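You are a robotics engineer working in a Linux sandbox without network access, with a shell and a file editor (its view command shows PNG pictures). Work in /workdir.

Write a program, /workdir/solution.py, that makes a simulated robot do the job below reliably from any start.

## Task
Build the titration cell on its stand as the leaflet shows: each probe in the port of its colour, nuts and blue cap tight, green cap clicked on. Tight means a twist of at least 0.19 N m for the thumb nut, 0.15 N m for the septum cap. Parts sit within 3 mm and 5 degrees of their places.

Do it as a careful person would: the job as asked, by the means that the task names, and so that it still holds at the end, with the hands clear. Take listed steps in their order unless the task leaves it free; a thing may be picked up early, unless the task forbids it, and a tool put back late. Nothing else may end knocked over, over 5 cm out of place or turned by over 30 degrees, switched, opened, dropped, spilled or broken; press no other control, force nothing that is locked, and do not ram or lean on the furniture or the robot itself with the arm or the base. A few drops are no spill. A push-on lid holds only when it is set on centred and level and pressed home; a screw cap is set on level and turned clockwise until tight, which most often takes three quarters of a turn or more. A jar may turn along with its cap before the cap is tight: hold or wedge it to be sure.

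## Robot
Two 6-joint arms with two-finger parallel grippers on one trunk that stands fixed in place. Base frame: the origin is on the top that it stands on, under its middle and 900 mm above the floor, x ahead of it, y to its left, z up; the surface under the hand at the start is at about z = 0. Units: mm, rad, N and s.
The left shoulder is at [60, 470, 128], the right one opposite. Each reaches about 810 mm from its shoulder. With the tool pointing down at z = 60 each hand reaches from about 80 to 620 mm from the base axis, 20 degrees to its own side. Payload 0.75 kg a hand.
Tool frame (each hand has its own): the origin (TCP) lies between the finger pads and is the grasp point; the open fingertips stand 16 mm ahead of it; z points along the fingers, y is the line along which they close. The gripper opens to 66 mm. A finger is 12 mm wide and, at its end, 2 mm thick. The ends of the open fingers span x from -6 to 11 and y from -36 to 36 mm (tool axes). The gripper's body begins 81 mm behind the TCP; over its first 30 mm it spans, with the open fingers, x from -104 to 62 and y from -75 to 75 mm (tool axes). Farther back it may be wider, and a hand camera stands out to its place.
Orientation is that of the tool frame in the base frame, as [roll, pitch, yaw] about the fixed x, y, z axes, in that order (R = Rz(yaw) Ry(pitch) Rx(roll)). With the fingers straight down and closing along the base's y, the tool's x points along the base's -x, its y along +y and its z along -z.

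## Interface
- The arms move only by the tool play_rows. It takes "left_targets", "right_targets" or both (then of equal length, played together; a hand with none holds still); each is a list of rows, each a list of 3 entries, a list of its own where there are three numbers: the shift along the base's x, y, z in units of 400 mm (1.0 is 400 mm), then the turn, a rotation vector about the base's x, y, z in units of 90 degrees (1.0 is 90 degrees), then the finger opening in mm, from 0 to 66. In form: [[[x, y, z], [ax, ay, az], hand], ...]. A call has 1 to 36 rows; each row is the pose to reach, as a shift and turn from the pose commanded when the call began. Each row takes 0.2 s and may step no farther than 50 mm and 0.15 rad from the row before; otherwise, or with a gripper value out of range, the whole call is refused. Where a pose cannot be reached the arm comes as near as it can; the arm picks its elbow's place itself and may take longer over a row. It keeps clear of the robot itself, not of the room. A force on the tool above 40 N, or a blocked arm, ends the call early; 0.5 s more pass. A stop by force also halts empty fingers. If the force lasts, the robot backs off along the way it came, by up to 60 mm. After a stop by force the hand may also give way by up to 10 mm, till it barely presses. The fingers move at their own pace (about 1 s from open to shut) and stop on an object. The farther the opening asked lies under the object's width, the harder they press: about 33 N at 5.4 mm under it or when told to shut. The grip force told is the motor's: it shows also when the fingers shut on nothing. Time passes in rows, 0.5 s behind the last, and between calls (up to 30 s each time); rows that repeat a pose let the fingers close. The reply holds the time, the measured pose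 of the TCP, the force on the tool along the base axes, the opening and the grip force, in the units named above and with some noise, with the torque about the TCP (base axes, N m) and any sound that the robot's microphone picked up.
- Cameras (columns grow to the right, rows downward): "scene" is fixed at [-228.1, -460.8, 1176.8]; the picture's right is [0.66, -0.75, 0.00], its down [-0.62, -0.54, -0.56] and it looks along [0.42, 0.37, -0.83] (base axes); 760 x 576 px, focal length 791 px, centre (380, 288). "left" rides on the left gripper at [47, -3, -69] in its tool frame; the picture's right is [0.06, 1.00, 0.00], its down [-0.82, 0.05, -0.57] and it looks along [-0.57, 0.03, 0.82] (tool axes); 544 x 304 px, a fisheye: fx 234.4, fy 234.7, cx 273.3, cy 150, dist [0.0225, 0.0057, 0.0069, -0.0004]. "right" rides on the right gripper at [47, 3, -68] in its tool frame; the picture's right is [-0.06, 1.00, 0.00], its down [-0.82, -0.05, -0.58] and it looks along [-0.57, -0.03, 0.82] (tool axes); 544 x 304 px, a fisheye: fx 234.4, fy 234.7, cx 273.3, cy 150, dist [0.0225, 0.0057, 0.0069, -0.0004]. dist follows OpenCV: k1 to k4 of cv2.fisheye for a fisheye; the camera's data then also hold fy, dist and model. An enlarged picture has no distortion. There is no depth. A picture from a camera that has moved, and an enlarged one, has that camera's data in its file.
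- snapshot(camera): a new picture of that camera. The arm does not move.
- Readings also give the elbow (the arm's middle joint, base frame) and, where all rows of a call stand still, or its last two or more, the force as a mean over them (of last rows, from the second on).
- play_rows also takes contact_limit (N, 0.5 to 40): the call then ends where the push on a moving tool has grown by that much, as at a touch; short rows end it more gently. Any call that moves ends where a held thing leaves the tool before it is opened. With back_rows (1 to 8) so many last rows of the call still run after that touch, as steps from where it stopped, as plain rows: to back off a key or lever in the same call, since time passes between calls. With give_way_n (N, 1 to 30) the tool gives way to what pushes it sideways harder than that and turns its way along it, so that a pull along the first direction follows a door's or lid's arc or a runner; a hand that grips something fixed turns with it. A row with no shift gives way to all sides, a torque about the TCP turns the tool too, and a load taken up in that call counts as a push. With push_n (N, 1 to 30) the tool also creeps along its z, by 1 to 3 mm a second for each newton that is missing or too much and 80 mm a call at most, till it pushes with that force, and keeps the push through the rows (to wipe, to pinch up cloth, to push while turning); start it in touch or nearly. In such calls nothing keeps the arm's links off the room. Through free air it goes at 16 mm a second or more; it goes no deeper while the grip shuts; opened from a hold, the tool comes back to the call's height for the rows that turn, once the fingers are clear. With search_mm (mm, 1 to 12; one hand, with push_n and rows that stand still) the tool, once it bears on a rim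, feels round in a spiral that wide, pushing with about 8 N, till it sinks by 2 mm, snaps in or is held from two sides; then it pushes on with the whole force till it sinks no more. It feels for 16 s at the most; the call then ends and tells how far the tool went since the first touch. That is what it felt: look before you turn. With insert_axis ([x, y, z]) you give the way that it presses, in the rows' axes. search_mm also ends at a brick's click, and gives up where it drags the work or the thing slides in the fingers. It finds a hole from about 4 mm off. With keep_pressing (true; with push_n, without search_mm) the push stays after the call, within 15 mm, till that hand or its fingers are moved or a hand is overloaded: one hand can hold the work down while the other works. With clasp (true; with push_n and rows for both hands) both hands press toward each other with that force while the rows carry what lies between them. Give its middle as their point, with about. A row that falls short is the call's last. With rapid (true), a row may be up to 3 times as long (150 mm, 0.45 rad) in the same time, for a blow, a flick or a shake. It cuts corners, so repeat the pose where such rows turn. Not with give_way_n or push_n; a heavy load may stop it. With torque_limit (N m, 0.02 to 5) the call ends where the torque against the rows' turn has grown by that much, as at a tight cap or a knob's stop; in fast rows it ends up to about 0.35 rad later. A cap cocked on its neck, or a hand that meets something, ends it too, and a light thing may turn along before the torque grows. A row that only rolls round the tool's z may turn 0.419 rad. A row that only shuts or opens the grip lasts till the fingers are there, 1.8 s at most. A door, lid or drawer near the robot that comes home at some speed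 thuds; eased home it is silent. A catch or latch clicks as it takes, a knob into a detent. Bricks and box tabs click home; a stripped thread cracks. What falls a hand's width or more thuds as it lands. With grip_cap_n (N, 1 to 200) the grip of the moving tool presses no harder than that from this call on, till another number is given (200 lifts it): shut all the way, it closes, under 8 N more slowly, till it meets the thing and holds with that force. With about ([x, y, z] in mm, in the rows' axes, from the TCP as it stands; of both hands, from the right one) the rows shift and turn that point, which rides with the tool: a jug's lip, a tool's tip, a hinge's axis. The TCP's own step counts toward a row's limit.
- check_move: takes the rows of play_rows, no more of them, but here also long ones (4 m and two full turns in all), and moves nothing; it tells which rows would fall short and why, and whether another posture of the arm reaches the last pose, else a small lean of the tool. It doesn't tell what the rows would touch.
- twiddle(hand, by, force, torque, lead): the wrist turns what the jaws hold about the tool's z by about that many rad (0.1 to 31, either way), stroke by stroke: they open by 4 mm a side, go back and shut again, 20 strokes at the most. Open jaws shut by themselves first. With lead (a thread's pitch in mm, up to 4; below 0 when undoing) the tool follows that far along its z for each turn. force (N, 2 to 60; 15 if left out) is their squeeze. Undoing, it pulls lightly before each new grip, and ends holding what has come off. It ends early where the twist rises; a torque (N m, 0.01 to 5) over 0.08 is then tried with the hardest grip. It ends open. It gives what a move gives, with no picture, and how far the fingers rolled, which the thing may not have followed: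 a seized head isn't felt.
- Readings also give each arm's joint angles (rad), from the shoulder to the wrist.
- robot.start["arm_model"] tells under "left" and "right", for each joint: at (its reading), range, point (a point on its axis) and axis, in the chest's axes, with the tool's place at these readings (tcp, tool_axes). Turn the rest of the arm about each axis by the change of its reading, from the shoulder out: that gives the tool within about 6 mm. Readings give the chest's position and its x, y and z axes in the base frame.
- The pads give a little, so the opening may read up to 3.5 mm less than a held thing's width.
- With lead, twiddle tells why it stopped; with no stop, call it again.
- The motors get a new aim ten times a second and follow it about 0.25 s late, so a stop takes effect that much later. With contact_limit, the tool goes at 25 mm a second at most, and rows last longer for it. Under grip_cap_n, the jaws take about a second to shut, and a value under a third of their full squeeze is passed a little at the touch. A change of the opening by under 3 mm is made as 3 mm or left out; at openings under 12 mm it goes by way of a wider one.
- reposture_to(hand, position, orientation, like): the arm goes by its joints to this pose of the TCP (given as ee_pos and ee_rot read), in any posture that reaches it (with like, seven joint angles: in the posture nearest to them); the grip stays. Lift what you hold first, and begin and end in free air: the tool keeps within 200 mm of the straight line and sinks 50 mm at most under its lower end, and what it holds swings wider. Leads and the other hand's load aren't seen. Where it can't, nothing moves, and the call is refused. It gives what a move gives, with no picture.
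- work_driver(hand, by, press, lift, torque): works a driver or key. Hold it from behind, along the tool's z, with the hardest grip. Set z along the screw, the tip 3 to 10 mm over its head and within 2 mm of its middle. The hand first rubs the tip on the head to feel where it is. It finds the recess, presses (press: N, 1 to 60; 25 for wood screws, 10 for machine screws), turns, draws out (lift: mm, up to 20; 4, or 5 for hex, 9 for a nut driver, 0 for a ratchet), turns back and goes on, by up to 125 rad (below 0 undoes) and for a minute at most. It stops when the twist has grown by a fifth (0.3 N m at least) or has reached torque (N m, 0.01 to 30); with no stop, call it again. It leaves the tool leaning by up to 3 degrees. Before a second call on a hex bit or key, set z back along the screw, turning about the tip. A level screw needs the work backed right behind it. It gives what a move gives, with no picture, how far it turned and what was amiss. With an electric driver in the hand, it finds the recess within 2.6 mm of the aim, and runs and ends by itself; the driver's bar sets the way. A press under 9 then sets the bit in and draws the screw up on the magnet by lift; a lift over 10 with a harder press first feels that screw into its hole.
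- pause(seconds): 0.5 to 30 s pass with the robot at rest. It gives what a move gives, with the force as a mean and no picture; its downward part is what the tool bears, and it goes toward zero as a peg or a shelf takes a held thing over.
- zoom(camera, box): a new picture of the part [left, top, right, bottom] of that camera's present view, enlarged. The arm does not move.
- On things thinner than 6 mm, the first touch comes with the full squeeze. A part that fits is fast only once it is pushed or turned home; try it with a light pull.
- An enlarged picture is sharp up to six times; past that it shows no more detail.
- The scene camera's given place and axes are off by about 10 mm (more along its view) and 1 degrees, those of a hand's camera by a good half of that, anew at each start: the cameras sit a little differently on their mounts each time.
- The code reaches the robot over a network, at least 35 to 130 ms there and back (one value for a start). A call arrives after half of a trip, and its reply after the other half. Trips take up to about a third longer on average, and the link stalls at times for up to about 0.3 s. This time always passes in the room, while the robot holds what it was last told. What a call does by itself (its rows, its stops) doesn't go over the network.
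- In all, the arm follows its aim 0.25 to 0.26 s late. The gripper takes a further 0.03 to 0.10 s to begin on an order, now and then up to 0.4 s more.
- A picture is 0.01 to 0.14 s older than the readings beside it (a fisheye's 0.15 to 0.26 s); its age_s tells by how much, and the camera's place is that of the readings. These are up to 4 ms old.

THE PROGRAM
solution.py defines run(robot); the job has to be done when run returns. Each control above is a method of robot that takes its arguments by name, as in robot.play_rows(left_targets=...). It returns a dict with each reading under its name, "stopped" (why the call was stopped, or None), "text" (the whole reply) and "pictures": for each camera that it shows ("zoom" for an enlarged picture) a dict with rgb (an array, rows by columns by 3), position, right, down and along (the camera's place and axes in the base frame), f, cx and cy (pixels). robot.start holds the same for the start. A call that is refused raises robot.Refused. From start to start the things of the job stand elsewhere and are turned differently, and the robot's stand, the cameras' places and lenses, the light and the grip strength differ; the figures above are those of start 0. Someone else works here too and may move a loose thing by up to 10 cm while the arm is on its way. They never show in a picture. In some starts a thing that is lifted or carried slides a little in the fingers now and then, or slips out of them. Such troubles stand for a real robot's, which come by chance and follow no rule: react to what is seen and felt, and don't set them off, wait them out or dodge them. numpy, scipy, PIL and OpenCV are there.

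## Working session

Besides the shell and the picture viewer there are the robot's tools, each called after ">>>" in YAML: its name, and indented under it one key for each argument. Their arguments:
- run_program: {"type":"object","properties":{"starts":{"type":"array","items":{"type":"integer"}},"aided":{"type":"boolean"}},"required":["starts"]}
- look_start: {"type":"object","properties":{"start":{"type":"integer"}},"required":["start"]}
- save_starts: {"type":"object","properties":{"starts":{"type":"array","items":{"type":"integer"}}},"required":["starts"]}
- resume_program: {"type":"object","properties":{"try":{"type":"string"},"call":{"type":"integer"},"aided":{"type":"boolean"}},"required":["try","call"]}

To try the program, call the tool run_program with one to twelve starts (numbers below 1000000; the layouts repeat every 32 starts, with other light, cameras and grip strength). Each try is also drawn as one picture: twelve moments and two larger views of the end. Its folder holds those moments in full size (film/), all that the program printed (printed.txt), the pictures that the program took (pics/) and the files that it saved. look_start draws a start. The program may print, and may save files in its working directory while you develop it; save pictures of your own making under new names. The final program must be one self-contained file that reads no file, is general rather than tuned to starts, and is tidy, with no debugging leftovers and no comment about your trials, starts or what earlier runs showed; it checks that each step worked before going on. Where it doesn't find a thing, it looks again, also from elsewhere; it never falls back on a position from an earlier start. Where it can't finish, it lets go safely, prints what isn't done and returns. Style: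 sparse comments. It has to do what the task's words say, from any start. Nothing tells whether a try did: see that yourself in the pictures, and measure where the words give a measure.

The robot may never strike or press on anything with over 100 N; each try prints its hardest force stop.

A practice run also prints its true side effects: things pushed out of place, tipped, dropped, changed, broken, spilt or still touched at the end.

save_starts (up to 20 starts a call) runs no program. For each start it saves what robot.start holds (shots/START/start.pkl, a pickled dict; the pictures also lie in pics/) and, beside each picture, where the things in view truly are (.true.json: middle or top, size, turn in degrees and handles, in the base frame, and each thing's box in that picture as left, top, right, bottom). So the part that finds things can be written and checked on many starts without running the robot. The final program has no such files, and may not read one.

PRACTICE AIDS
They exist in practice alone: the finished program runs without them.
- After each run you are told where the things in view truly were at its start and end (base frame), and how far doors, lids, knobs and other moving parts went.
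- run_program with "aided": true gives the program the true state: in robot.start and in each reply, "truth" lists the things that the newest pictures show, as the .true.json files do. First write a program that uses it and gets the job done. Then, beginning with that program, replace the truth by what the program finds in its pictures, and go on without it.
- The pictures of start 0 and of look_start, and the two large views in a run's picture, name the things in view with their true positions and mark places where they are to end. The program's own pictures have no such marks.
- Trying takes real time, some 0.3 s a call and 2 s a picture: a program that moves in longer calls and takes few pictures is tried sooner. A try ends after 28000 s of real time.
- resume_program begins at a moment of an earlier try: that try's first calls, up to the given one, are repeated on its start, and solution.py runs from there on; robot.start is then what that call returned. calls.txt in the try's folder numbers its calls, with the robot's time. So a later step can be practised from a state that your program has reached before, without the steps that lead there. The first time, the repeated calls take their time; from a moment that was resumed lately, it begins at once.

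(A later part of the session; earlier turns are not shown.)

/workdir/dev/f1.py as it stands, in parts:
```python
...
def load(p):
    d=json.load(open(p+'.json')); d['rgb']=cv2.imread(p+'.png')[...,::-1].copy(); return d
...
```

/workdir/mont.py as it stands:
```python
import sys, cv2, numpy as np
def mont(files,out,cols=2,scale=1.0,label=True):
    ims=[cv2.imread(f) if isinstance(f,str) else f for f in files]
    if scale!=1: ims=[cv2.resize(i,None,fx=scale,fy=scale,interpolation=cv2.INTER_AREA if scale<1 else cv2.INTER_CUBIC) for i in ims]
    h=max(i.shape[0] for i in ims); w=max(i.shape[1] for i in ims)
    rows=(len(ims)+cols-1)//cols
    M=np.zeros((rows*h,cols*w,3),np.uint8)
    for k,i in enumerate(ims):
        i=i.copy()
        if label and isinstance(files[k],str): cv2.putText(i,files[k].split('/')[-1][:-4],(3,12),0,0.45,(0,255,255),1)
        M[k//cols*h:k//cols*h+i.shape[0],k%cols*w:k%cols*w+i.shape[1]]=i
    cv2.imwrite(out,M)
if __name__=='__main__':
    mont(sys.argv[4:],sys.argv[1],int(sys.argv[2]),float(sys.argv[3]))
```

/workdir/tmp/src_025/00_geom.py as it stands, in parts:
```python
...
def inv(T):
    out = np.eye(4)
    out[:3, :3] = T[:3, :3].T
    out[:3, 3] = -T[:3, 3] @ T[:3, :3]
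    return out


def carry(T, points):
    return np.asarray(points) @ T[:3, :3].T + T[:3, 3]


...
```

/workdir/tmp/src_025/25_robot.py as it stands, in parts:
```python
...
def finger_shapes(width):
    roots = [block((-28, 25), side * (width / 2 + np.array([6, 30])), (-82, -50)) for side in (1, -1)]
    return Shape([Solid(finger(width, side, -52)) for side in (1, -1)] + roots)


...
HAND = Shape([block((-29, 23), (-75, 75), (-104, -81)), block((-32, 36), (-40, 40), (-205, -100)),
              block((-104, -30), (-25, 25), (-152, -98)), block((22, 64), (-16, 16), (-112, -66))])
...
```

```bash
cd /workdir; cat src/35_world.py src/30_belief.py
```

```text
class Limb:
    """An arm's true pose: its readings, the offsets and sag of its joints, and what these leave over."""
    DOUBT = np.r_[np.array([1.3, 1.3, 1.3, 2, 2, 2]) * DEG, 0, .002, .004, .01, .01, 0]
    SLOP = spread(.25, .25, 1.2, 1.2)

    def __init__(self, belief, side):
        self.side, self.errors, self.width = side, np.zeros(12), 66.0
        belief.enrol(self, 12)
        belief.blend(self.index, np.zeros((12, Belief.SIZE)), self.DOUBT)
        self.read(np.zeros(6))
        self.tool = Frame(belief, self, sigma=self.SLOP)
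        self.mount = Frame(belief, self.tool)
        self.last_look = None

    def read(self, q):
        self.q, self.load = q, gravity_load(chain(self.side, q))
        self.nudge(0)

    def nudge(self, change):
        self.errors = self.errors + change
        self.angles = self.q + self.errors[:6] + self.errors[6:] * self.load
        self.frames = chain(self.side, self.angles)
        self.T = self.frames[-1]

    def jacobian(self):
        J, twists = GROUND.jacobian(), joint_twists(self.frames)
        J[:, self.index] = np.hstack([twists, twists * self.load])
        return J

    def as_read(self, angles):
        return angles - self.errors[:6] - self.errors[6:] * gravity_load(chain(self.side, angles))

    def allows(self, angles, spare=SPARE):
        if angles is None:
            return False
        q = (angles - self.errors[:6]) * (SIDES[self.side], 1, 1, 1, 1, 1)
        return (q > LOWEST + spare).all() and (q < HIGHEST - spare).all()

    def age(self):
        """What a picture told of the leftover error fades as the arm moves away."""
        if self.last_look is not None:
            moved = pose_miss(self.last_look, self.T)
            keep = np.exp(-(norm(moved[3:]) + 200 * norm(moved[:3]) + 1) / 600)
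            self.tool.local = exp(log(self.tool.local) * keep)
            self.tool.loosen(self.SLOP * np.sqrt(1 - keep ** 2), keep)
        self.last_look = self.T

    def bodies(self):
        return [(UPPER_ARM, self.frames[1]), (FOREARM, self.frames[2]), (HAND, self.tool.T)]


class Thing(Frame):
    def __init__(self, belief, kind):
        super().__init__(belief)
        self.kind, self.shape = kind, SHAPES[kind]
        self.known, self.snapped, self.credit = False, False, 0
        self.origin, self.haunts = None, {}

    @property
    def fitted(self):
        return isinstance(self.parent, Thing) and self.parent.kind != "rack"

    @property
    def held(self):
        return self.parent is not GROUND and not isinstance(self.parent, Thing)

    @property
    def middle(self):
        return carry(self.T, self.shape.middle)

    @property
    def base(self):
        """The lowest of the things that carry it."""
        return self.parent.base if isinstance(self.parent, Thing) else self

    def unsettle(self):
        """Allows for its having been nudged."""
        lift = .02 if self.kind in ("stand", "rack") else 1
        self.loosen(spread(4 * lift, 5 * (self.shape.turn > 0), 5, 2.5 * lift))


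LEAFLET_LEAN = 30 * DEG
LEAFLET = Shape([Solid([(x, y, z) for x in (-213, 213)
                        for y, z in ((-4, 0), (150, 267), (157, 265), (195, 0))])])
# How dark the leaflet is printed, in squares of 17 mm.
LEAFLET_PRINT = np.array([list(row) for row in (
    "244544444443311111111110 233444344443322111221111 211243124422244113431232 "
    "111212343224413334314511 135423675225423555324521 256523444335424656424521 "
    "333323234423334455433321 322242114521254224642211 237411231212322253213411 "
    "136411452125732397225511 135311452356654676424521 322231221344455556522311 "
    "321251011521112234542111 113111015940011126874101 115210015851001017984000 "
    "013211025651000017774000 114431112321111123333111 ").split()], np.float32)
TABLE = np.array([(x, y, 0.0) for x in range(60, 900, 160) for y in range(-640, 641, 160)])

# Round stand-ins by which the large things are found before their turn is known.
BLOBS = {kind: Shape([drum(radius, 0, height, .1, colour)]) for kind, radius, height, colour in
         (("stand", 92, 30, BEIGE), ("rack", 130, 4, GREY), ("head", 60, 14, GREY))}
BLOBS["glass"] = glass_shape(GREEN * 7)
LOADED_RACK = Shape(SHAPES["rack"].solids, [SHAPES[kind].edges + np.outer(np.eye(6)[0], slot)
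                                            for kind, slot in SLOTS.items()], 2 * np.pi)
# How much of its outline a thing has to show to be found.
NEEDED = dict.fromkeys(SHAPES, .72) | {"stand": .55, "rack": .62, "head": .65, "glass": .48}
COVERS = {"centring ring": "glass", "glass": "seal ring", "cross": "seal ring", "septum": "blue cap"}


class World:
    """Where everything is, as far as the pictures have shown."""

    def __init__(self):
        self.belief = Belief()
        self.limbs = {side: Limb(self.belief, side) for side in SIDES}
        self.scene, self.camera = Frame(self.belief), Frame(self.belief)
        self.things = [Thing(self.belief, kind) for kind in SHAPES for _ in range(3 if kind == "nut" else 1)]
        self.leaflet, self.leaflet_score = None, .45
        self.balance, self.picture, self.source = {}, None, None

    def __getitem__(self, kind):
        return next(thing for thing in self.things if thing.kind == kind)

    def group(self, thing):
        return [other for other in self.things if other is thing or other.rides_on(thing)]

    def declare(self, thing, known):
        for member in self.group(thing):
            member.known, member.credit = known, 1

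    def marker(self, thing):
        """What a thing is best known by: the stand hides under its head."""
        return self["head"] if self["head"].fitted and thing is self["stand"] else thing

    def fixtures(self):
        out = [(MAST, np.eye(4))] + [(FOOT, pose(shoulder(side) * (1, 1, 0))) for side in SIDES]
        return out + ([] if self.leaflet is None else [(LEAFLET, self.leaflet)])

    def take_in(self, source, data):
        """Makes a picture the present one."""
        first = source not in self.balance
        if first:
            self.balance[source] = balance_of(data["rgb"])
        self.picture, self.source = Picture(data, self.balance[source]), source
        stated = self.picture.stated
        if source == "scene":
            if first:
                self.scene.reset(GROUND, stated, np.r_[np.full(3, .7 * DEG), 8, 8, 13])
            self.camera.reset(self.scene, np.eye(4), np.r_[np.full(3, 1e-4), .1, .1, .5])
            return
        limb = self.limbs[source]
        if first:
            limb.stated_mount = inv(chain(source, limb.q)[-1]) @ stated
            limb.mount.reset(limb.tool, limb.stated_mount, np.r_[np.full(3, .4 * DEG), 4.5, 4, 7.5])
        limb.read(follow(source, limb.q, stated @ inv(limb.stated_mount)))
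        limb.age()
        self.camera.reset(limb.mount, np.eye(4), np.r_[np.full(3, 3e-4), .05, .05, .05])

    def blockers(self, thing):
        out = [(shape, T, 8) for shape, T in self.fixtures()]
        for side, limb in self.limbs.items():
            own = side == self.source
            out += [(shape, T, 8) for shape, T in limb.bodies()[:1 if own else 3]]
            out.append((finger_shapes(round(limb.width)), limb.tool.T, .5 if own else 3))
        out += [(other.shape, other.T, -.5 if other.parent is thing or thing.parent is other else 1)
                for other in self.things if other.known and other is not thing
                and (thing.kind, other.kind) != ("cross", "glass")]
        back = inv(self.camera.T)
        return [(shape, back @ T, grow) for shape, T, grow in out]

    def match(self, frame, shape, blockers, doubt=0.0):
        T, J = self.belief.relate(self.camera, frame)
        return Match(self.picture, shape, T, J @ self.belief.P @ J.T + np.diag(np.ones(6) * doubt ** 2), blockers)

    def accept(self, frame, match):
        T, J = self.belief.relate(self.camera, frame)
        offset = log(inv(T) @ match.guess)
        floor = .08 + .25 * T[2, 3] / match.picture.f
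        blur = np.linalg.inv(np.eye(6) + match.info * spread(.15, .1, floor, floor) ** 2)
        pull = (match.info + match.prior) @ match.twist + match.info @ offset
        self.belief.correct(J, blur @ match.info, blur @ pull)

    def see_fingers(self):
        limb = self.limbs[self.source]
        match = self.match(limb.tool, fingertips(limb.width), [])
        if match.score > .78 and match.surprise < 30:
            self.accept(limb.tool, match)
        return match

    def track(self, thing):
        """Looks for a known thing where it is believed to be; a loose one that is missing there loses credit."""
        match = self.match(thing, self.looks(thing), self.blockers(thing))
        vague = np.sqrt(np.diag(match.spread)[3:].sum()) > 15
        needed = NEEDED[thing.kind] - (.08 if vague else .17)
        if thing.kind == "glass":
            needed = .62 if thing.held else NEEDED["glass"]
        match.seen = match.score > needed and match.surprise < 30 and match.shown > (.4 if vague else .15)
        match.missed = not match.seen and match.shown > .4
        if match.seen:
            self.accept(thing, match)
            thing.credit = np.clip(thing.credit + 1, 0, 3)
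        elif match.shown > .7 and match.score < needed - .1 and thing.parent is GROUND and len(self.group(thing)) == 1:
            thing.credit -= 1
        return match

    def track_all(self):
        """Tracks the things that show most clearly first."""
        known = [thing for thing in self.things if thing.known and self.looks(thing)]
        return {thing: self.track(thing) for thing in sorted(
            known, key=lambda t: (t.kind in ("stand", "glass", "cross"), -t.shape.radius))}

    def looks(self, thing):
        """The shape by which a thing is tracked in the present picture, or None where it shows too poorly."""
        near, cover = self.source != "scene", COVERS.get(thing.kind)
        if cover and thing.fitted and self[cover].fitted:
            return None
        if thing.kind == "glass" and near:
            return GLASS_RIM
        if thing.kind == "cross" and near:
            return CROSS_TOP if thing.fitted else CROSS_NEAR if thing.parent is GROUND else None
        if thing.kind not in ("glass", "cross") or thing.parent is GROUND:
            return thing.shape

    def ground_at(self, thing, place):
        """Height at which a thing rests at a place, and the doubt of its pose there."""
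        rack, size = self["rack"], thing.shape.width / 2
        if rack.known and thing is not rack:
            outside = (abs(carry(inv(rack.T), place)[:2]) - (125, 110)).max()
            if outside < -size - 10:
                return 4.0, spread(.3, 0, 0, .3)
            if outside < size + 10:
                return 2.0, spread(min(8, 110 / size), 0, 0, 2)
        return 0.0, spread(.15, 0, 0, .2)

    def scan(self, shape, cells, reach, step):
        """Poses on the table, within reach of the cells, at which the picture looks most like the shape."""
        picture, back, found = self.picture, inv(self.camera.T), []
        side = np.arange(-reach, reach + step / 2, step)
        shifts = np.stack(np.meshgrid(side, side, [0]), -1).reshape(-1, 3)
        for cell in cells:
            middle = cell + EZ * shape.middle[2]
            slides = picture.pixel(carry(back, middle + shifts))
            if not picture.inside(slides).any() or carry(back, middle)[2] < 60:
                continue
            slides = (slides - picture.pixel(carry(back, middle))).astype(np.float32)
            for yaw in np.arange(0, shape.turn + 1e-3, 2 * step / shape.radius):
                T = back @ pose(cell, EZ * yaw)
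                points, normals, colours = shape.outline(inv(T)[:3, 3], 24 + int(shape.radius / 4))
                uv, normals, scale = picture.project(T, points, normals)
                uv = uv.astype(np.float32)[:, None] + slides
                score = picture.support(uv, normals, colours, max(1, .6 * step * np.median(scale)))
                score = score.mean(0).reshape(len(side), -1)
                peaks = np.flatnonzero((score == cv2.dilate(score, np.ones((7, 7)))) & (score > .2))
                found += [(score.flat[i], cell + shifts[i], yaw) for i in peaks]
        return [entry[1:] for entry in sorted(found, key=lambda entry: -entry[0])[:200]]

    def is_free(self, thing, place):
        """Whether the thing could stand there without being inside another."""
        height = 1.5 if thing.shape.width > 70 else 8
        points = place + np.vstack([circle(.3 * thing.shape.width, height, n=6), height * EZ])
        others = [(t.shape, t.T) for t in self.things if t.known and t is not thing] + self.fixtures()
        return not any(norm(carry(T, shape.middle) - place) < shape.radius + thing.shape.radius
                       and shape.distance(carry(inv(T), points)).min() < 0 for shape, T in others)

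    def discover(self, thing, cells=TABLE):
        """Searches the present picture for a thing whose place is not known."""
        marker = self.marker(thing)
        offset = inv(thing.T) @ marker.T
        shape = LOADED_RACK if thing.kind == "rack" else marker.shape
        blockers, back = self.blockers(thing), inv(self.camera.T)
        step, reach = np.clip(shape.radius / 6, 2.8, 7.5), 80
        probes = shape.surface(8)[thin(len(shape.surface(8)), 30)]

        def best(found, count):
            return list(islice(((place, yaw) for place, yaw in found if self.is_free(marker, place) and in_view(
                self.picture, back @ pose(place, EZ * yaw), probes, blockers).mean() > .4), count))

        blob = BLOBS.get(marker.kind)
        found = self.scan(blob or shape, cells + EZ * offset[2, 3], reach, blob.radius / 5 if blob else step)
        if blob and shape.turn:
            found = self.scan(shape, [place for place, _ in best(found, 3)], blob.radius / 2.5, step)
        matches = []
        for place, yaw in best(found, 6):
            height, doubt = self.ground_at(thing, place)
            T = pose(place + EZ * height, EZ * yaw)
            ray = inv(back @ T)[:3, 3] * .02
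            wide = np.diag((doubt + spread(1, 5 * (shape.turn > 0), step * .7, 1)) ** 2)
            wide[3:, 3:] += np.outer(ray, ray)
            match = Match(self.picture, shape, back @ T, wide, blockers)
            matches.append((match.score * min(1, .5 + match.shown), match, T, doubt))
        score, match, T, doubt = max(matches, key=lambda entry: entry[0], default=(0,) * 4)
        if score < NEEDED[marker.kind]:
            return False
        thing.reset(GROUND, T @ inv(offset), doubt + spread(0, 15 * (shape.turn > 0), 80, 0))
        self.accept(marker, match)
        if thing.kind == "rack":
            for kind, slot in SLOTS.items():
                if self[kind].parent is GROUND:
                    self[kind].reset(thing, pose(slot), spread(1, 0, 1, .3))
                    self[kind].haunts[thing] = pose(slot)
        self.declare(thing, True)
        return True

    def discover_all(self):
        for thing in self.things:
            if thing.parent is GROUND and thing.kind not in SLOTS and not (thing.known and thing.credit >= 0):
                self.discover(thing)

    def recover(self, thing):
        """Searches the present picture for a lost thing in the seats where it has been or was to go."""
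        last = thing.T
        for parent, local in thing.haunts.items():
            thing.reset(parent, local, spread(2, 8 * (thing.shape.turn > 0), 1.5, 3))
            match = self.match(thing, self.looks(thing) or thing.shape, self.blockers(thing))
            if match.score > NEEDED[thing.kind] - .08 and match.shown > .3 and match.surprise < 30:
                self.accept(thing, match)
                self.declare(thing, True)
                return True
            thing.reset(GROUND, last, 0.0)
        return False

    def find_leaflet(self):
        """Slides the leaflet's print over planes that lean as it does."""
        picture, back = self.picture, inv(self.camera.T)
        rows, columns = LEAFLET_PRINT.shape
        across, up = np.meshgrid(np.arange(-700, 700, 8.67), (rows - np.arange(rows)) * 17.46)
        for yaw, depth in product(np.radians([a + b for a in (-90, 90) for b in range(-24, 25, 3)]),
                                  range(-900, 900, 8)):
            T = rot(EZ * yaw) @ pose(EY * depth)
            if not 150 < T[0, 3] < 900 or inv(back @ T)[:3, 3] @ (0, -np.cos(LEAFLET_LEAN), .5) < 100:
                continue
            points = np.stack([across, up * np.sin(LEAFLET_LEAN), up * np.cos(LEAFLET_LEAN)], -1)
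            uv = picture.pixel(carry(back @ T, points))
            dark = -picture.sample(uv, int(np.clip(np.log2(12 * picture.f / norm((back @ T)[:3, 3])), 0, 4))).sum(-1)
            dark = np.maximum(dark - np.percentile(dark, 30), 0) ** .5
            for half in (0, 1):
                score = cv2.matchTemplate(dark[:, half::2].copy(), LEAFLET_PRINT ** .5, cv2.TM_CCOEFF_NORMED)[0]
                if score.max() > self.leaflet_score:
                    middle = across[0, half::2][score.argmax():][:columns].mean()
                    self.leaflet, self.leaflet_score = T @ pose(EX * middle), score.max()



# ---------------------------------------------------------------- what is believed

def spread(tilt=0.0, yaw=0.0, side=0.0, up=0.0):
    return np.array([tilt * DEG, tilt * DEG, yaw * DEG, side, side, up])


class Belief:
    """One Kalman filter over the errors of the arms, the cameras and the places of all things."""
    SIZE = 200

    def __init__(self):
        self.P = np.zeros((self.SIZE, self.SIZE))
        self.members, self.used = [], 0

    def enrol(self, member, size):
        member.index = slice(self.used, self.used + size)
        self.used += size
        self.members.append(member)

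    def relate(self, frame, thing):
        """The thing's pose in the frame, and how its error (own axes) hangs on the state."""
        T = thing.T
        J = adjoint(inv(T)) @ (thing.jacobian() - frame.jacobian())
        return inv(frame.T) @ T, J

    def correct(self, J, info, pull):
        """Takes in a measure of J x, in information form."""
        PJ = self.P @ J.T
        mix = np.linalg.inv(np.eye(len(J)) + info @ J @ PJ)
        change = PJ @ mix @ pull
        self.P -= PJ @ mix @ info @ PJ.T
        # Large corrections leave errors of second order behind.
        self.P = (self.P + self.P.T) / 2 + np.diag((.04 * change) ** 2)
        for member in self.members:
            member.nudge(change[member.index])

    def blend(self, index, rows, sigma=0.0):
        """Replaces the errors at index by rows @ state plus fresh noise."""
        self.P[index] = rows @ self.P
        self.P[:, index] = self.P @ rows.T
        self.P[index, index] += np.diag(np.ones(len(rows)) * sigma ** 2)


class Ground:
    T, base = np.eye(4), None

    def jacobian(self):
        return np.zeros((6, Belief.SIZE))


GROUND = Ground()


class Frame:
    """An uncertain pose relative to a parent."""

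    def __init__(self, belief, parent=GROUND, local=np.eye(4), sigma=0.0):
        self.belief = belief
        belief.enrol(self, 6)
        self.reset(parent, local, sigma)

    @property
    def T(self):
        return self.parent.T @ self.local

    def jacobian(self):
        J = self.parent.jacobian()
        J[:, self.index] += adjoint(self.T)
        return J

    def nudge(self, change):
        self.local = self.local @ exp(change)

    def loosen(self, sigma, keep=1.0):
        self.belief.blend(self.index, np.eye(Belief.SIZE)[self.index] * keep, sigma)

    def reset(self, parent, local, sigma):
        self.parent, self.local = parent, local
        self.loosen(sigma, 0.0)

    def attach(self, parent):
        self.local, J = self.belief.relate(parent, self)
        self.belief.blend(self.index, J)
        self.parent = parent

    def rides_on(self, frame):
        return self.parent is frame or isinstance(self.parent, Frame) and self.parent.rides_on(frame)
```

```bash
cd /workdir; cat dev/h2.py; cat dev/h1.py; cat dev/log.py; cat dev/build.py
```

```text
from lib import *
H=pickle.load(open('../runs/027_start13/hand.pkl','rb')); ims=[]
for h in H:
    img=(255*(h['rgb'][...,::-1]/255.)**.45).astype(np.uint8).copy(); back=inv(h['cam'])@h['tool']
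    for sh,col in((HAND,(0,255,255)),(finger_shapes(round(h['width'])),(255,200,0))):
      for s in sh.solids:
        P=carry(back,s.corners); uv=P[:,:2]/P[:,2:]*h['f']+h['c']
        cv2.polylines(img,[cv2.convexHull((uv*16).astype(np.int32))],True,col,1,cv2.LINE_AA,4)
    print(img.shape,h['a']/DEG,h['f']/norm(back[:3,3])); ims.append(cv2.resize(img,None,fx=600/max(img.shape),fy=600/max(img.shape)))
mont(ims,'../tmp/m.png',3)
def run(robot):
    robot=Proxy(robot); J=Job(robot); J.survey(); W=J.world; arm=J.arms['left']; L=arm.limb
    rng=np.random.default_rng(1); eye=W.scene.T[:3,3]; out=[]
    R=Room(W,'left')
    for k,axis in enumerate(([0,1,0],[0,-1,0],[1,0,0],[-1,0,0],[1,0,.9],[-1,0,.9])):
        axis=unit(np.array(axis,float)); best=[]
        for _ in range(20000):
            q=posture('left',rng.uniform(250,560),rng.uniform(-1.1,.2),rng.uniform(180,330),0,0)
            if q is None: continue
            q[3:]=rng.uniform(-2.3,2.3),rng.uniform(.4,1.9),rng.uniform(-2.7,2.7)
            T=chain('left',q)[-1]; mid=carry(T,[0,0,-100]); uv=carry(inv(W.scene.T),mid); uv=uv[:2]/uv[2]*791
            if T[2,3]<150 or abs(uv[0])>310 or abs(uv[1])>220: continue
            best.append((angle_between(T[:3,:3]@axis,eye-mid),q))
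        print(len(best))
        for a,q in sorted(best,key=lambda b:b[0])[:200]:
            if not L.allows(q) or R.arm_gap(q,30)<15: continue
            try: J.travel(arm,q,30.)
            except Trouble: continue
            J.look('left',WIDE)
            J.look_at('scene',carry(L.tool.T,list(product((-110,70),(-80,80),(-210,20)))))
            out.append(dict(rgb=D.rgb,cam=W.camera.T.copy(),tool=L.tool.T.copy(),f=W.picture.f,c=W.picture.centre,a=a,width=L.width)); break
    pickle.dump(out,open('hand.pkl','wb'))
# ---- development logging
import os, pickle, time, re, traceback
np.set_printoptions(suppress=True, precision=2, linewidth=200)
NAMES={'cell stirrer stand':'stand','centring ring':'centring ring','glass titration cell':'glass','stirring cross':'cross','seal ring':'seal ring','cell head':'head','rubber septum':'septum','drying tube':'drying tube','platinum electrode':'electrode','dosing tip':'dosing tip','drain tube':'drain tube','thumb nut':'nut','septum cap':'blue cap','vent cap':'green cap','probe holder':'rack'}
class D: n=0; truth=[]; f=None; job=None; stop_after=None; resume=None; pic=0; rgb=None; ms=[]; t0=time.time(); calls=[]; focus=None; brief=[]
def note(*a):
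    if D.f is None: D.f=open('log.txt','w')
    print('%3d'%D.n,*[('%.2f'%x if isinstance(x,float) else x) for x in a],file=D.f,flush=True)
def tru(th):
    c=[u for u in D.truth if NAMES.get(u['name'])==th.kind]
    if not c: return ''
    u=min(c,key=lambda u:norm(np.array(u['centre'])-th.middle))
    return 'true %s tilt%d z%s est-true %s'%(np.array(u['centre']),u['tilt'],u['foot_top_z'],(th.middle-u['centre']).round(1))
class Proxy:
    def __init__(s,r): s.r=r; s.start=r.start; s.Refused=r.Refused; D.truth=r.start.get('truth',[])
    def __getattr__(s,name):
        def f(**k):
            D.n+=1; rep=getattr(s.r,name)(**k)
            if rep.get('truth'):
                new=rep['truth']; names={u['name'] for u in new}; D.truth=new+[u for u in D.truth if u['name'] not in names]
            if name in('zoom','snapshot'):
                D.rgb=next(iter(rep['pictures'].values()))['rgb']; D.box=k.get('box')
            else:
                side=k.get('hand') or ('left' if 'left_targets' in k else 'right'); rows=k.get(side+'_targets',[])
                extra=[l for l in rep['text'].split('\n') if not re.match(r'(t|left_.*|right_.*|chest.*|stopped):|\w+ joints allow',l)]
                note('   .',name[:4],side[0],len(rows),'t%.0f'%rep['t'],'p',np.array(rep[side+'_ee_pos']),'F',np.array(rep[side+'_ft_force']),'Mz',rep[side+'_moment'][2],'q%.2f'%rep[side+'_joint angles'][6],'w',rep[side+'_width'],rep[side+'_grasp_force'],rep['stopped'] or '',' | '.join(extra)[:400])
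            D.calls.append((name,k,{a:b for a,b in rep.items() if a!='pictures'}))
            return rep
        return f
def wrap_(cls,name,before=None,after=None):
    old=getattr(cls,name)
    def new(self,*a,**k):
        if before: before(self,*a,**k)
        r=old(self,*a,**k)
        if after: after(self,r,*a,**k)
        return r
    setattr(cls,name,new)
def _tracked(W,ms):
    img=np.ascontiguousarray(D.rgb[...,::-1])
    for m in list(ms.values())+D.ms:
        if m.count<12 or not hasattr(m,'fits') or len(m.fits)!=len(m.points): continue
        for u,f in zip(m.picture.project(m.T,m.points,m.normals)[0],m.fits):
            if (abs(u)<5000).all(): cv2.circle(img,tuple(int(x) for x in np.round(u*16)),10,(0,255,0) if f>.5 else (255,0,255),-1,cv2.LINE_AA,4)
    os.makedirs('ov',exist_ok=True); cv2.putText(img,str(D.n),(3,14),0,.5,(0,0,255),2); cv2.imwrite('ov/%03d.jpg'%D.n,img)
    note('   #',W.source[0],'f%d'%W.picture.f,*['fing%d/%d'%(m.score*100,m.surprise) for m in D.ms],*['%s%d/%d%s'%(t.kind[:4],m.score*100,m.surprise,'' if m.seen else '!(%d)'%(m.shown*100)) for t,m in ms.items() if m.count>=12]); D.ms=[]
    th=D.focus
    if th is not None and th.known:
        s=tru(th)
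        if isinstance(th.parent,Frame) and not isinstance(th.parent,Thing) and D.grip is not None: s+=' inhand %s'%(log(D.grip@th.local)*[57,57,57,1,1,1]).round(1)
        note('     ',th.kind,s, '| stand',tru(W['stand'])[-18:])
wrap_(World,'track_all',after=_tracked)
wrap_(World,'see_fingers',after=lambda W,m:D.ms.append(m))
wrap_(World,'discover',after=lambda W,r,th,*a,**k: r and note('found',th.kind,th.middle,tru(th)))
def _pick(J,arm,th,plan): D.focus,D.grip=th,plan.grip; note('PICK',th.kind,arm.side,'slope %d%s'%(plan.slope,'*'*(plan.hold.care<1)),th.middle.round())
wrap_(Hands,'approach',before=_pick)
wrap_(Hands,'place',before=lambda J,arm,seat,hold:note('PLACE',arm.held.kind,seat.T[:3,3]))
wrap_(Hands,'turn',before=lambda J,th,thread,*a:note('TURN',th.kind,*a))
wrap_(Lookout,'find',before=lambda J,th:note('FIND',th.kind))
def _fit(J,seat):
    J.seat=seat
    note('STEP',seat.kind,'real %.0f cpu %.0f'%(time.time()-D.t0,time.process_time()))
    _save(J)
    if D.stop_after is not None and len(J.todo)<=D.stop_after: raise Trouble('dev stop')
def _save(J):
    pickle.dump(D.calls,open('calls.pkl','wb'))
    keep=J.robot,J.lenses,J.world.picture; J.robot=J.world.picture=None; J.lenses={k:{a:v[a] for a in('f','cx','cy')} for k,v in J.lenses.items()}
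    for a in J.arms.values(): a.robot=None
    for t in J.world.things: t.shape=None
    import sys,io
    class P(pickle.Pickler):
        def persistent_id(s,o):
            if o is GROUND: return 'GROUND'
            if isinstance(o,type) and globals().get(o.__name__) is o: return o.__name__
    with open('ck_%03d.pkl'%D.n,'wb') as f: P(f).dump(J)
    for t in J.world.things: t.shape=SHAPES[t.kind]
    J.robot,J.lenses,J.world.picture=keep
    for a in J.arms.values(): a.robot=J.robot
wrap_(Job,'fit',before=_fit)
wrap_(Job,'arrange',before=lambda J,*a,**k:_save(J))
wrap_(Arm,'haul',before=lambda a,g:note('HAUL',pose_miss(a.limb.tool.T,g)[3:],tru(D.W['stand'])),after=lambda a,r,g:note('HAULED',pose_miss(a.limb.tool.T,g)[3:],tru(D.W['stand'])))
wrap_(Hands,'pull',before=lambda J,d:setattr(D,'W',J.world))
def _trouble(self,*a): Exception.__init__(self,*a); note('trouble',*a)
Trouble.__init__=_trouble
def _place(J,arm,seat,hold): D.seat=seat; D.arm=arm
wrap_(Hands,'place',before=_place)
def _off(tag):
    return lambda arm,*a,**k: arm.held and note(tag,D.seat.offset(arm.held)[2])
wrap_(Arm,'press',before=_off('entered'))
wrap_(Arm,'feel_for_hole',before=_off('FEEL'),after=lambda a,r,n:_off('entered')(a))
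wrap_(Arm,'relax',before=_off('seated'))
def _look(J,r,*a,**k): D.sights=getattr(D,'sights',[])[-1:]+[r]
wrap_(Lookout,'look',after=_look)
wrap_(Hands,'inspect',after=lambda J,r,arm,th:note('ended',[(th in s.seen,th in s.missed) for s in D.sights],log(inv(J.seat.local)@th.local)*(57,57,57,1,1,1)))
wrap_(Arm,'screw',after=lambda a,r,*k:note('turned',r[0]/2/np.pi,r[1]))
_plan_drag=plan_drag
def plan_drag(W,*a):
    d=_plan_drag(W,*a); st=W['stand']
    if d: note('DRAG',d.rod[:2].round(),d.shift[:2],[t.kind for t in d.blocking],st.T[:2,3].round(),round(yaw_of(st.T)/DEG))
    return d
_oldfit=Job.fit
def _skipfit(J,seat):
    try: return _oldfit(J,seat)
    except Trouble as t:
        note('SKIPPED',seat.kind,t)
        if not getattr(D,'skip',0) or any(a.held for a in J.arms.values()) or 'dev stop' in str(t) or seat.thread: raise
Job.fit=_skipfit
def load_job(path,robot):
    class U(pickle.Unpickler):
        def persistent_load(s,i): return globals()[i]
    J=U(open(path,'rb')).load(); J.robot=robot; J.world.source=None
    for a in J.arms.values(): a.robot=robot
    for t in J.world.things: t.shape=SHAPES[t.kind]
    J.seats=seats(J.world); J.todo=[next(n for n in J.seats if n.kind==s.kind and norm(n.nominal[:2,3]-vars(s).get('local',vars(s).get('nominal'))[:2,3])<1) for s in J.todo]
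    return J
_run=run
def run(robot):
    robot=Proxy(robot)
    try:
        if D.resume:
            D.n=int(D.resume.split('_')[-1][:-4]); J=load_job(D.resume,robot)
            try:
                J.work()
            except Trouble as t: print('Stopped:',t)
            print('left',[s.kind for s in J.finish()])
        else: _run(robot)
    except Exception: note(traceback.format_exc()); print(traceback.format_exc()[-600:])
    print('calls',D.n,'cpu %.0f real %.0f'%(time.process_time(),time.time()-D.t0),*D.brief)
    pickle.dump(D.calls,open('calls.pkl','wb'))
"""usage: build.py [extra dev files or python statements...]   (none: the clean program)"""
import sys,glob
parts=[open(f).read().strip('\n') for f in sorted(glob.glob('/workdir/src/[0-9]*.py'))]+[open('/workdir/dev/'+f).read() if f.endswith('.py') else f for f in sys.argv[1:]]
open('/workdir/solution.py','w').write('\n\n\n'.join(parts)+'\n')
```

```bash
cd /workdir/dev; cat lib.py; python h2.py
```

```text
import glob,pickle,sys,json,time,os
sys.path.insert(0,'/workdir')
from mont import mont
for _f in sorted(glob.glob('/workdir/src/[0-8]*.py')): exec(compile(open(_f).read(),_f,'exec'))
np.set_printoptions(suppress=True, precision=2, linewidth=170)
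NAMES={'cell stirrer stand':'stand','centring ring':'centring ring','glass titration cell':'glass','stirring cross':'cross','seal ring':'seal ring','cell head':'head','rubber septum':'septum','drying tube':'drying tube','platinum electrode':'electrode','dosing tip':'dosing tip','drain tube':'drain tube','thumb nut':'nut','septum cap':'blue cap','vent cap':'green cap','probe holder':'rack'}
def true_pose(t):
    T=pose([*t['centre'][:2],t['centre'][2]-t['size'][2]/2 if t['tilt'] else t['foot_top_z'][0]],EZ*t['yaw']*DEG)
    if t['name']=='cell head': T=T@pose([0,-11.5,0])
    return T
def dec(rec):
    d=dict(rec); d['rgb']=cv2.imdecode(rec['png'],1)[...,::-1].copy(); return d
def overlay(rgb,ms,k=1,crop=None,size=360):
    img=np.ascontiguousarray(rgb[...,::-1]); o=np.zeros(2)
    if crop is not None:
        uv=crop.picture.project(crop.T,crop.points,crop.normals)[0]; c=(uv.min(0)+uv.max(0))/2; h=np.ptp(uv,axis=0).max()*.62+4
        k=size/2/h; o=c-h
        img=cv2.warpAffine(img,np.array([[k,0,-k*o[0]],[0,k,-k*o[1]]]),(size,size),flags=cv2.INTER_CUBIC)
    elif k!=1: img=cv2.warpAffine(img,np.array([[k,0,0],[0,k,0.]]),(int(img.shape[1]*k),int(img.shape[0]*k)),flags=cv2.INTER_CUBIC)
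    for m in ms:
        if m.count<12 or not hasattr(m,'fits') or len(m.fits)!=len(m.points): continue
        uv=m.picture.project(m.T,m.points,m.normals)[0]
        for u,f in zip((uv-o)*k,m.fits):
            if (abs(u)<5000).all(): cv2.circle(img,tuple(int(x) for x in np.round(u*16)),12,(0,255,0) if f>.5 else (255,0,255),-1,cv2.LINE_AA,4)
    return img
def myq(h,q): return np.array(q)[[0,1,3,4,5,6]]*SIGNS[h]
def rec_q(r):
    T=np.eye(4); T[:3,:3]=r['R']; T[:3,3]=r['p']; return follow(r['hand'],myq(r['hand'],r['q']),T)
def wire(img,W,shape,T,col=(0,255,255),k=1):
    back=inv(W.camera.T)@T
    for s in shape.solids:
        P=carry(back,s.corners)
        if P[:,2].min()<5: continue
        h=cv2.convexHull((W.picture.pixel(P)*k*16).clip(-1e6,1e6).astype(np.int32)); cv2.polylines(img,[h],True,col,1,cv2.LINE_AA,4)
    return img
def draw_world(W,rgb,ms=(),k=1):
    img=overlay(rgb,ms,k)
    for sh,T in W.fixtures(): wire(img,W,sh,T,k=k)
    for l in W.limbs.values():
        if l.side==W.source: continue
        for sh,T in l.bodies()+[(finger_shapes(round(l.width)),l.tool.T)]: wire(img,W,sh,T,(255,200,0),k=k)
    return img
def errors(W,truth):
    out={}
    for t in W.things:
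        c=[true_pose(u) for u in truth if NAMES[u['name']]==t.kind]
        if not c: continue
        if not t.known: out.setdefault(t.kind,[]).append(None); continue
        T=min(c,key=lambda T:norm(T[:3,3]-t.T[:3,3])); y=0
        if t.shape.turn: y=((yaw_of(t.T)-yaw_of(T)+t.shape.turn/2)%t.shape.turn-t.shape.turn/2)/DEG
        out.setdefault(t.kind,[]).append(np.r_[t.T[:3,3]-T[:3,3],y])
    return out
def top_view(W,k=.33,extra=()):
    img=np.full((int(1000*k),int(1500*k),3),235,np.uint8)
    px=lambda P:np.c_[(750-P[:,1])*k,(900-P[:,0])*k]
    for sh,T in W.fixtures()+[(t.shape,t.T) for t in sorted(W.things,key=lambda t:-t.shape.radius) if t.known]+list(extra):
        for s in (sh.solids[:1] if sh is MAST else sh.solids):
            c=(120,120,120) if s.colour is None else tuple(float(v) for v in np.clip(130+unit(s.colour)[::-1]*130,0,255))
            cv2.polylines(img,[cv2.convexHull((px(carry(T,s.corners))*16).astype(np.int32))],True,c,1,cv2.LINE_AA,4)
    for h in SIDES:
        for r in (480,600): cv2.circle(img,tuple(int(v) for v in px(shoulder(h)[None])[0]),int(r*k),(200,170,170),1,cv2.LINE_AA)
    return img
(576, 760, 3) 1.4611248689253464 1.7413053995312697
(576, 760, 3) 0.7887701284229918 1.8334001432227063
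(576, 760, 3) 0.7467565884589837 2.647688696157318
(576, 760, 3) 0.16351908260532488 1.8760204095813442
(576, 760, 3) 1.8133072041737686 1.8659700898570781
(576, 760, 3) 0.21496529878096746 2.131536889657779
```

View /workdir/tmp/m.png

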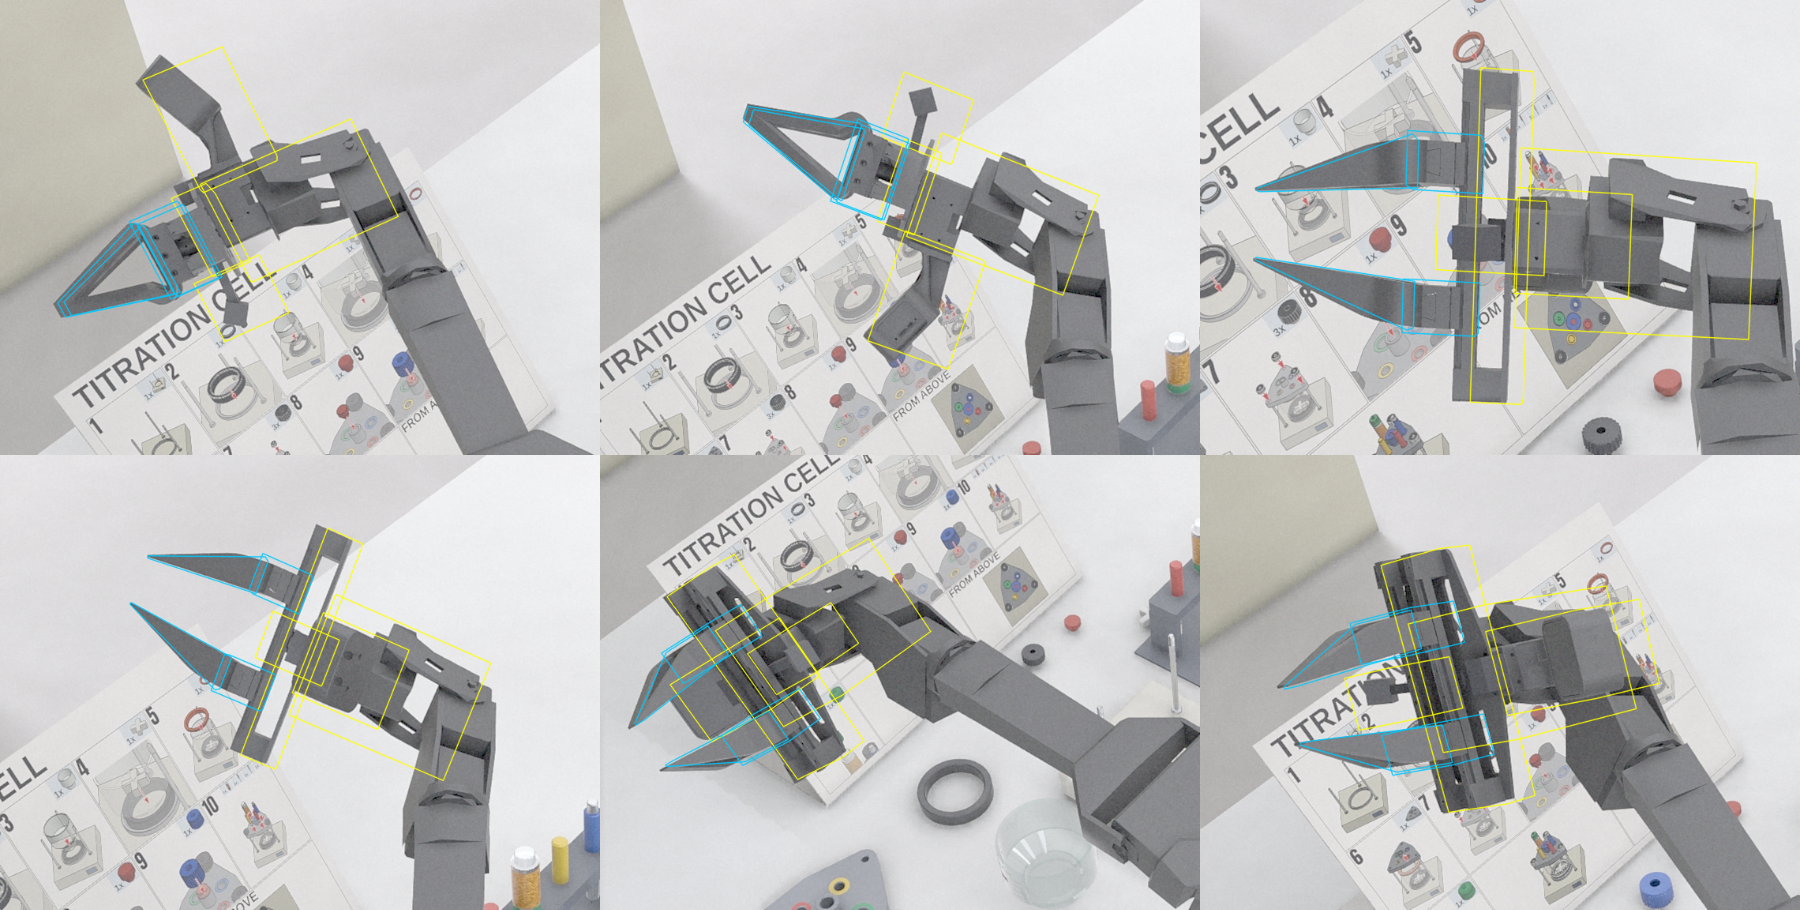

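```bash
cd /workdir/dev; cat > h3.py <<'E'
from lib import *
H=pickle.load(open('../runs/027_start13/hand.pkl','rb')); ims=[]
k=3.2
def rect(h,ax,off):
    img=(255*(h['rgb'][...,::-1]/255.)**.45).astype(np.uint8); back=inv(h['cam'])@h['tool']
    a=np.arange(-115,90,1/k); z=np.arange(-215,25,1/k)
    A,Z=np.meshgrid(a,z); P=np.zeros(A.shape+(3,)); P[...,ax]=A; P[...,1-ax]=off; P[...,2]=Z
    P=carry(back,P); uv=(P[...,:2]/P[...,2:]*h['f']+h['c']).astype(np.float32)
    out=cv2.remap(img,uv[...,0],uv[...,1],cv2.INTER_CUBIC); g=out.copy()
    for v in range(-100,90,20):
        cv2.line(g,(int((v+115)*k),0),(int((v+115)*k),9999),(0,0,255),1); cv2.putText(out,str(v),(int((v+115)*k)+2,12),0,.4,(0,0,200),1)
    for v in range(-200,25,20):
        cv2.line(g,(0,int((v+215)*k)),(9999,int((v+215)*k)),(0,0,255),1); cv2.putText(out,str(v),(2,int((v+215)*k)-2),0,.4,(0,0,200),1)
    out=cv2.addWeighted(out,.8,g,.2,0)
    if len(sys.argv)>1:
      for sh,col in((HAND,(0,255,255)),(finger_shapes(round(h['width'])),(255,200,0))):
        for s in sh.solids:
            eye=inv(back)[:3,3]; C=s.corners; t=(off-eye[1-ax])/(C[:,1-ax]-eye[1-ax]); Q=eye+(C-eye)*t[:,None]
            uv=np.c_[(Q[:,ax]+115)*k,(Q[:,2]+215)*k]
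            cv2.polylines(out,[cv2.convexHull((uv*16).astype(np.int32))],True,col,1,cv2.LINE_AA,4)
    print(inv(back)[:3,3])
    return out
ims=[rect(H[0],0,0),rect(H[1],0,0),rect(H[2],1,20),rect(H[3],1,-30)]
cv2.imwrite('../tmp/m.png',np.hstack(ims[:2])); cv2.imwrite('../tmp/m2.png',np.hstack(ims[2:]))
E
python h3.py
```

```text
[  31.01 1121.26 -120.85]
[  -14.48 -1039.02  -105.94]
[1070.03  -18.46 -115.95]
[-1197.25     2.4   -114.41]
```

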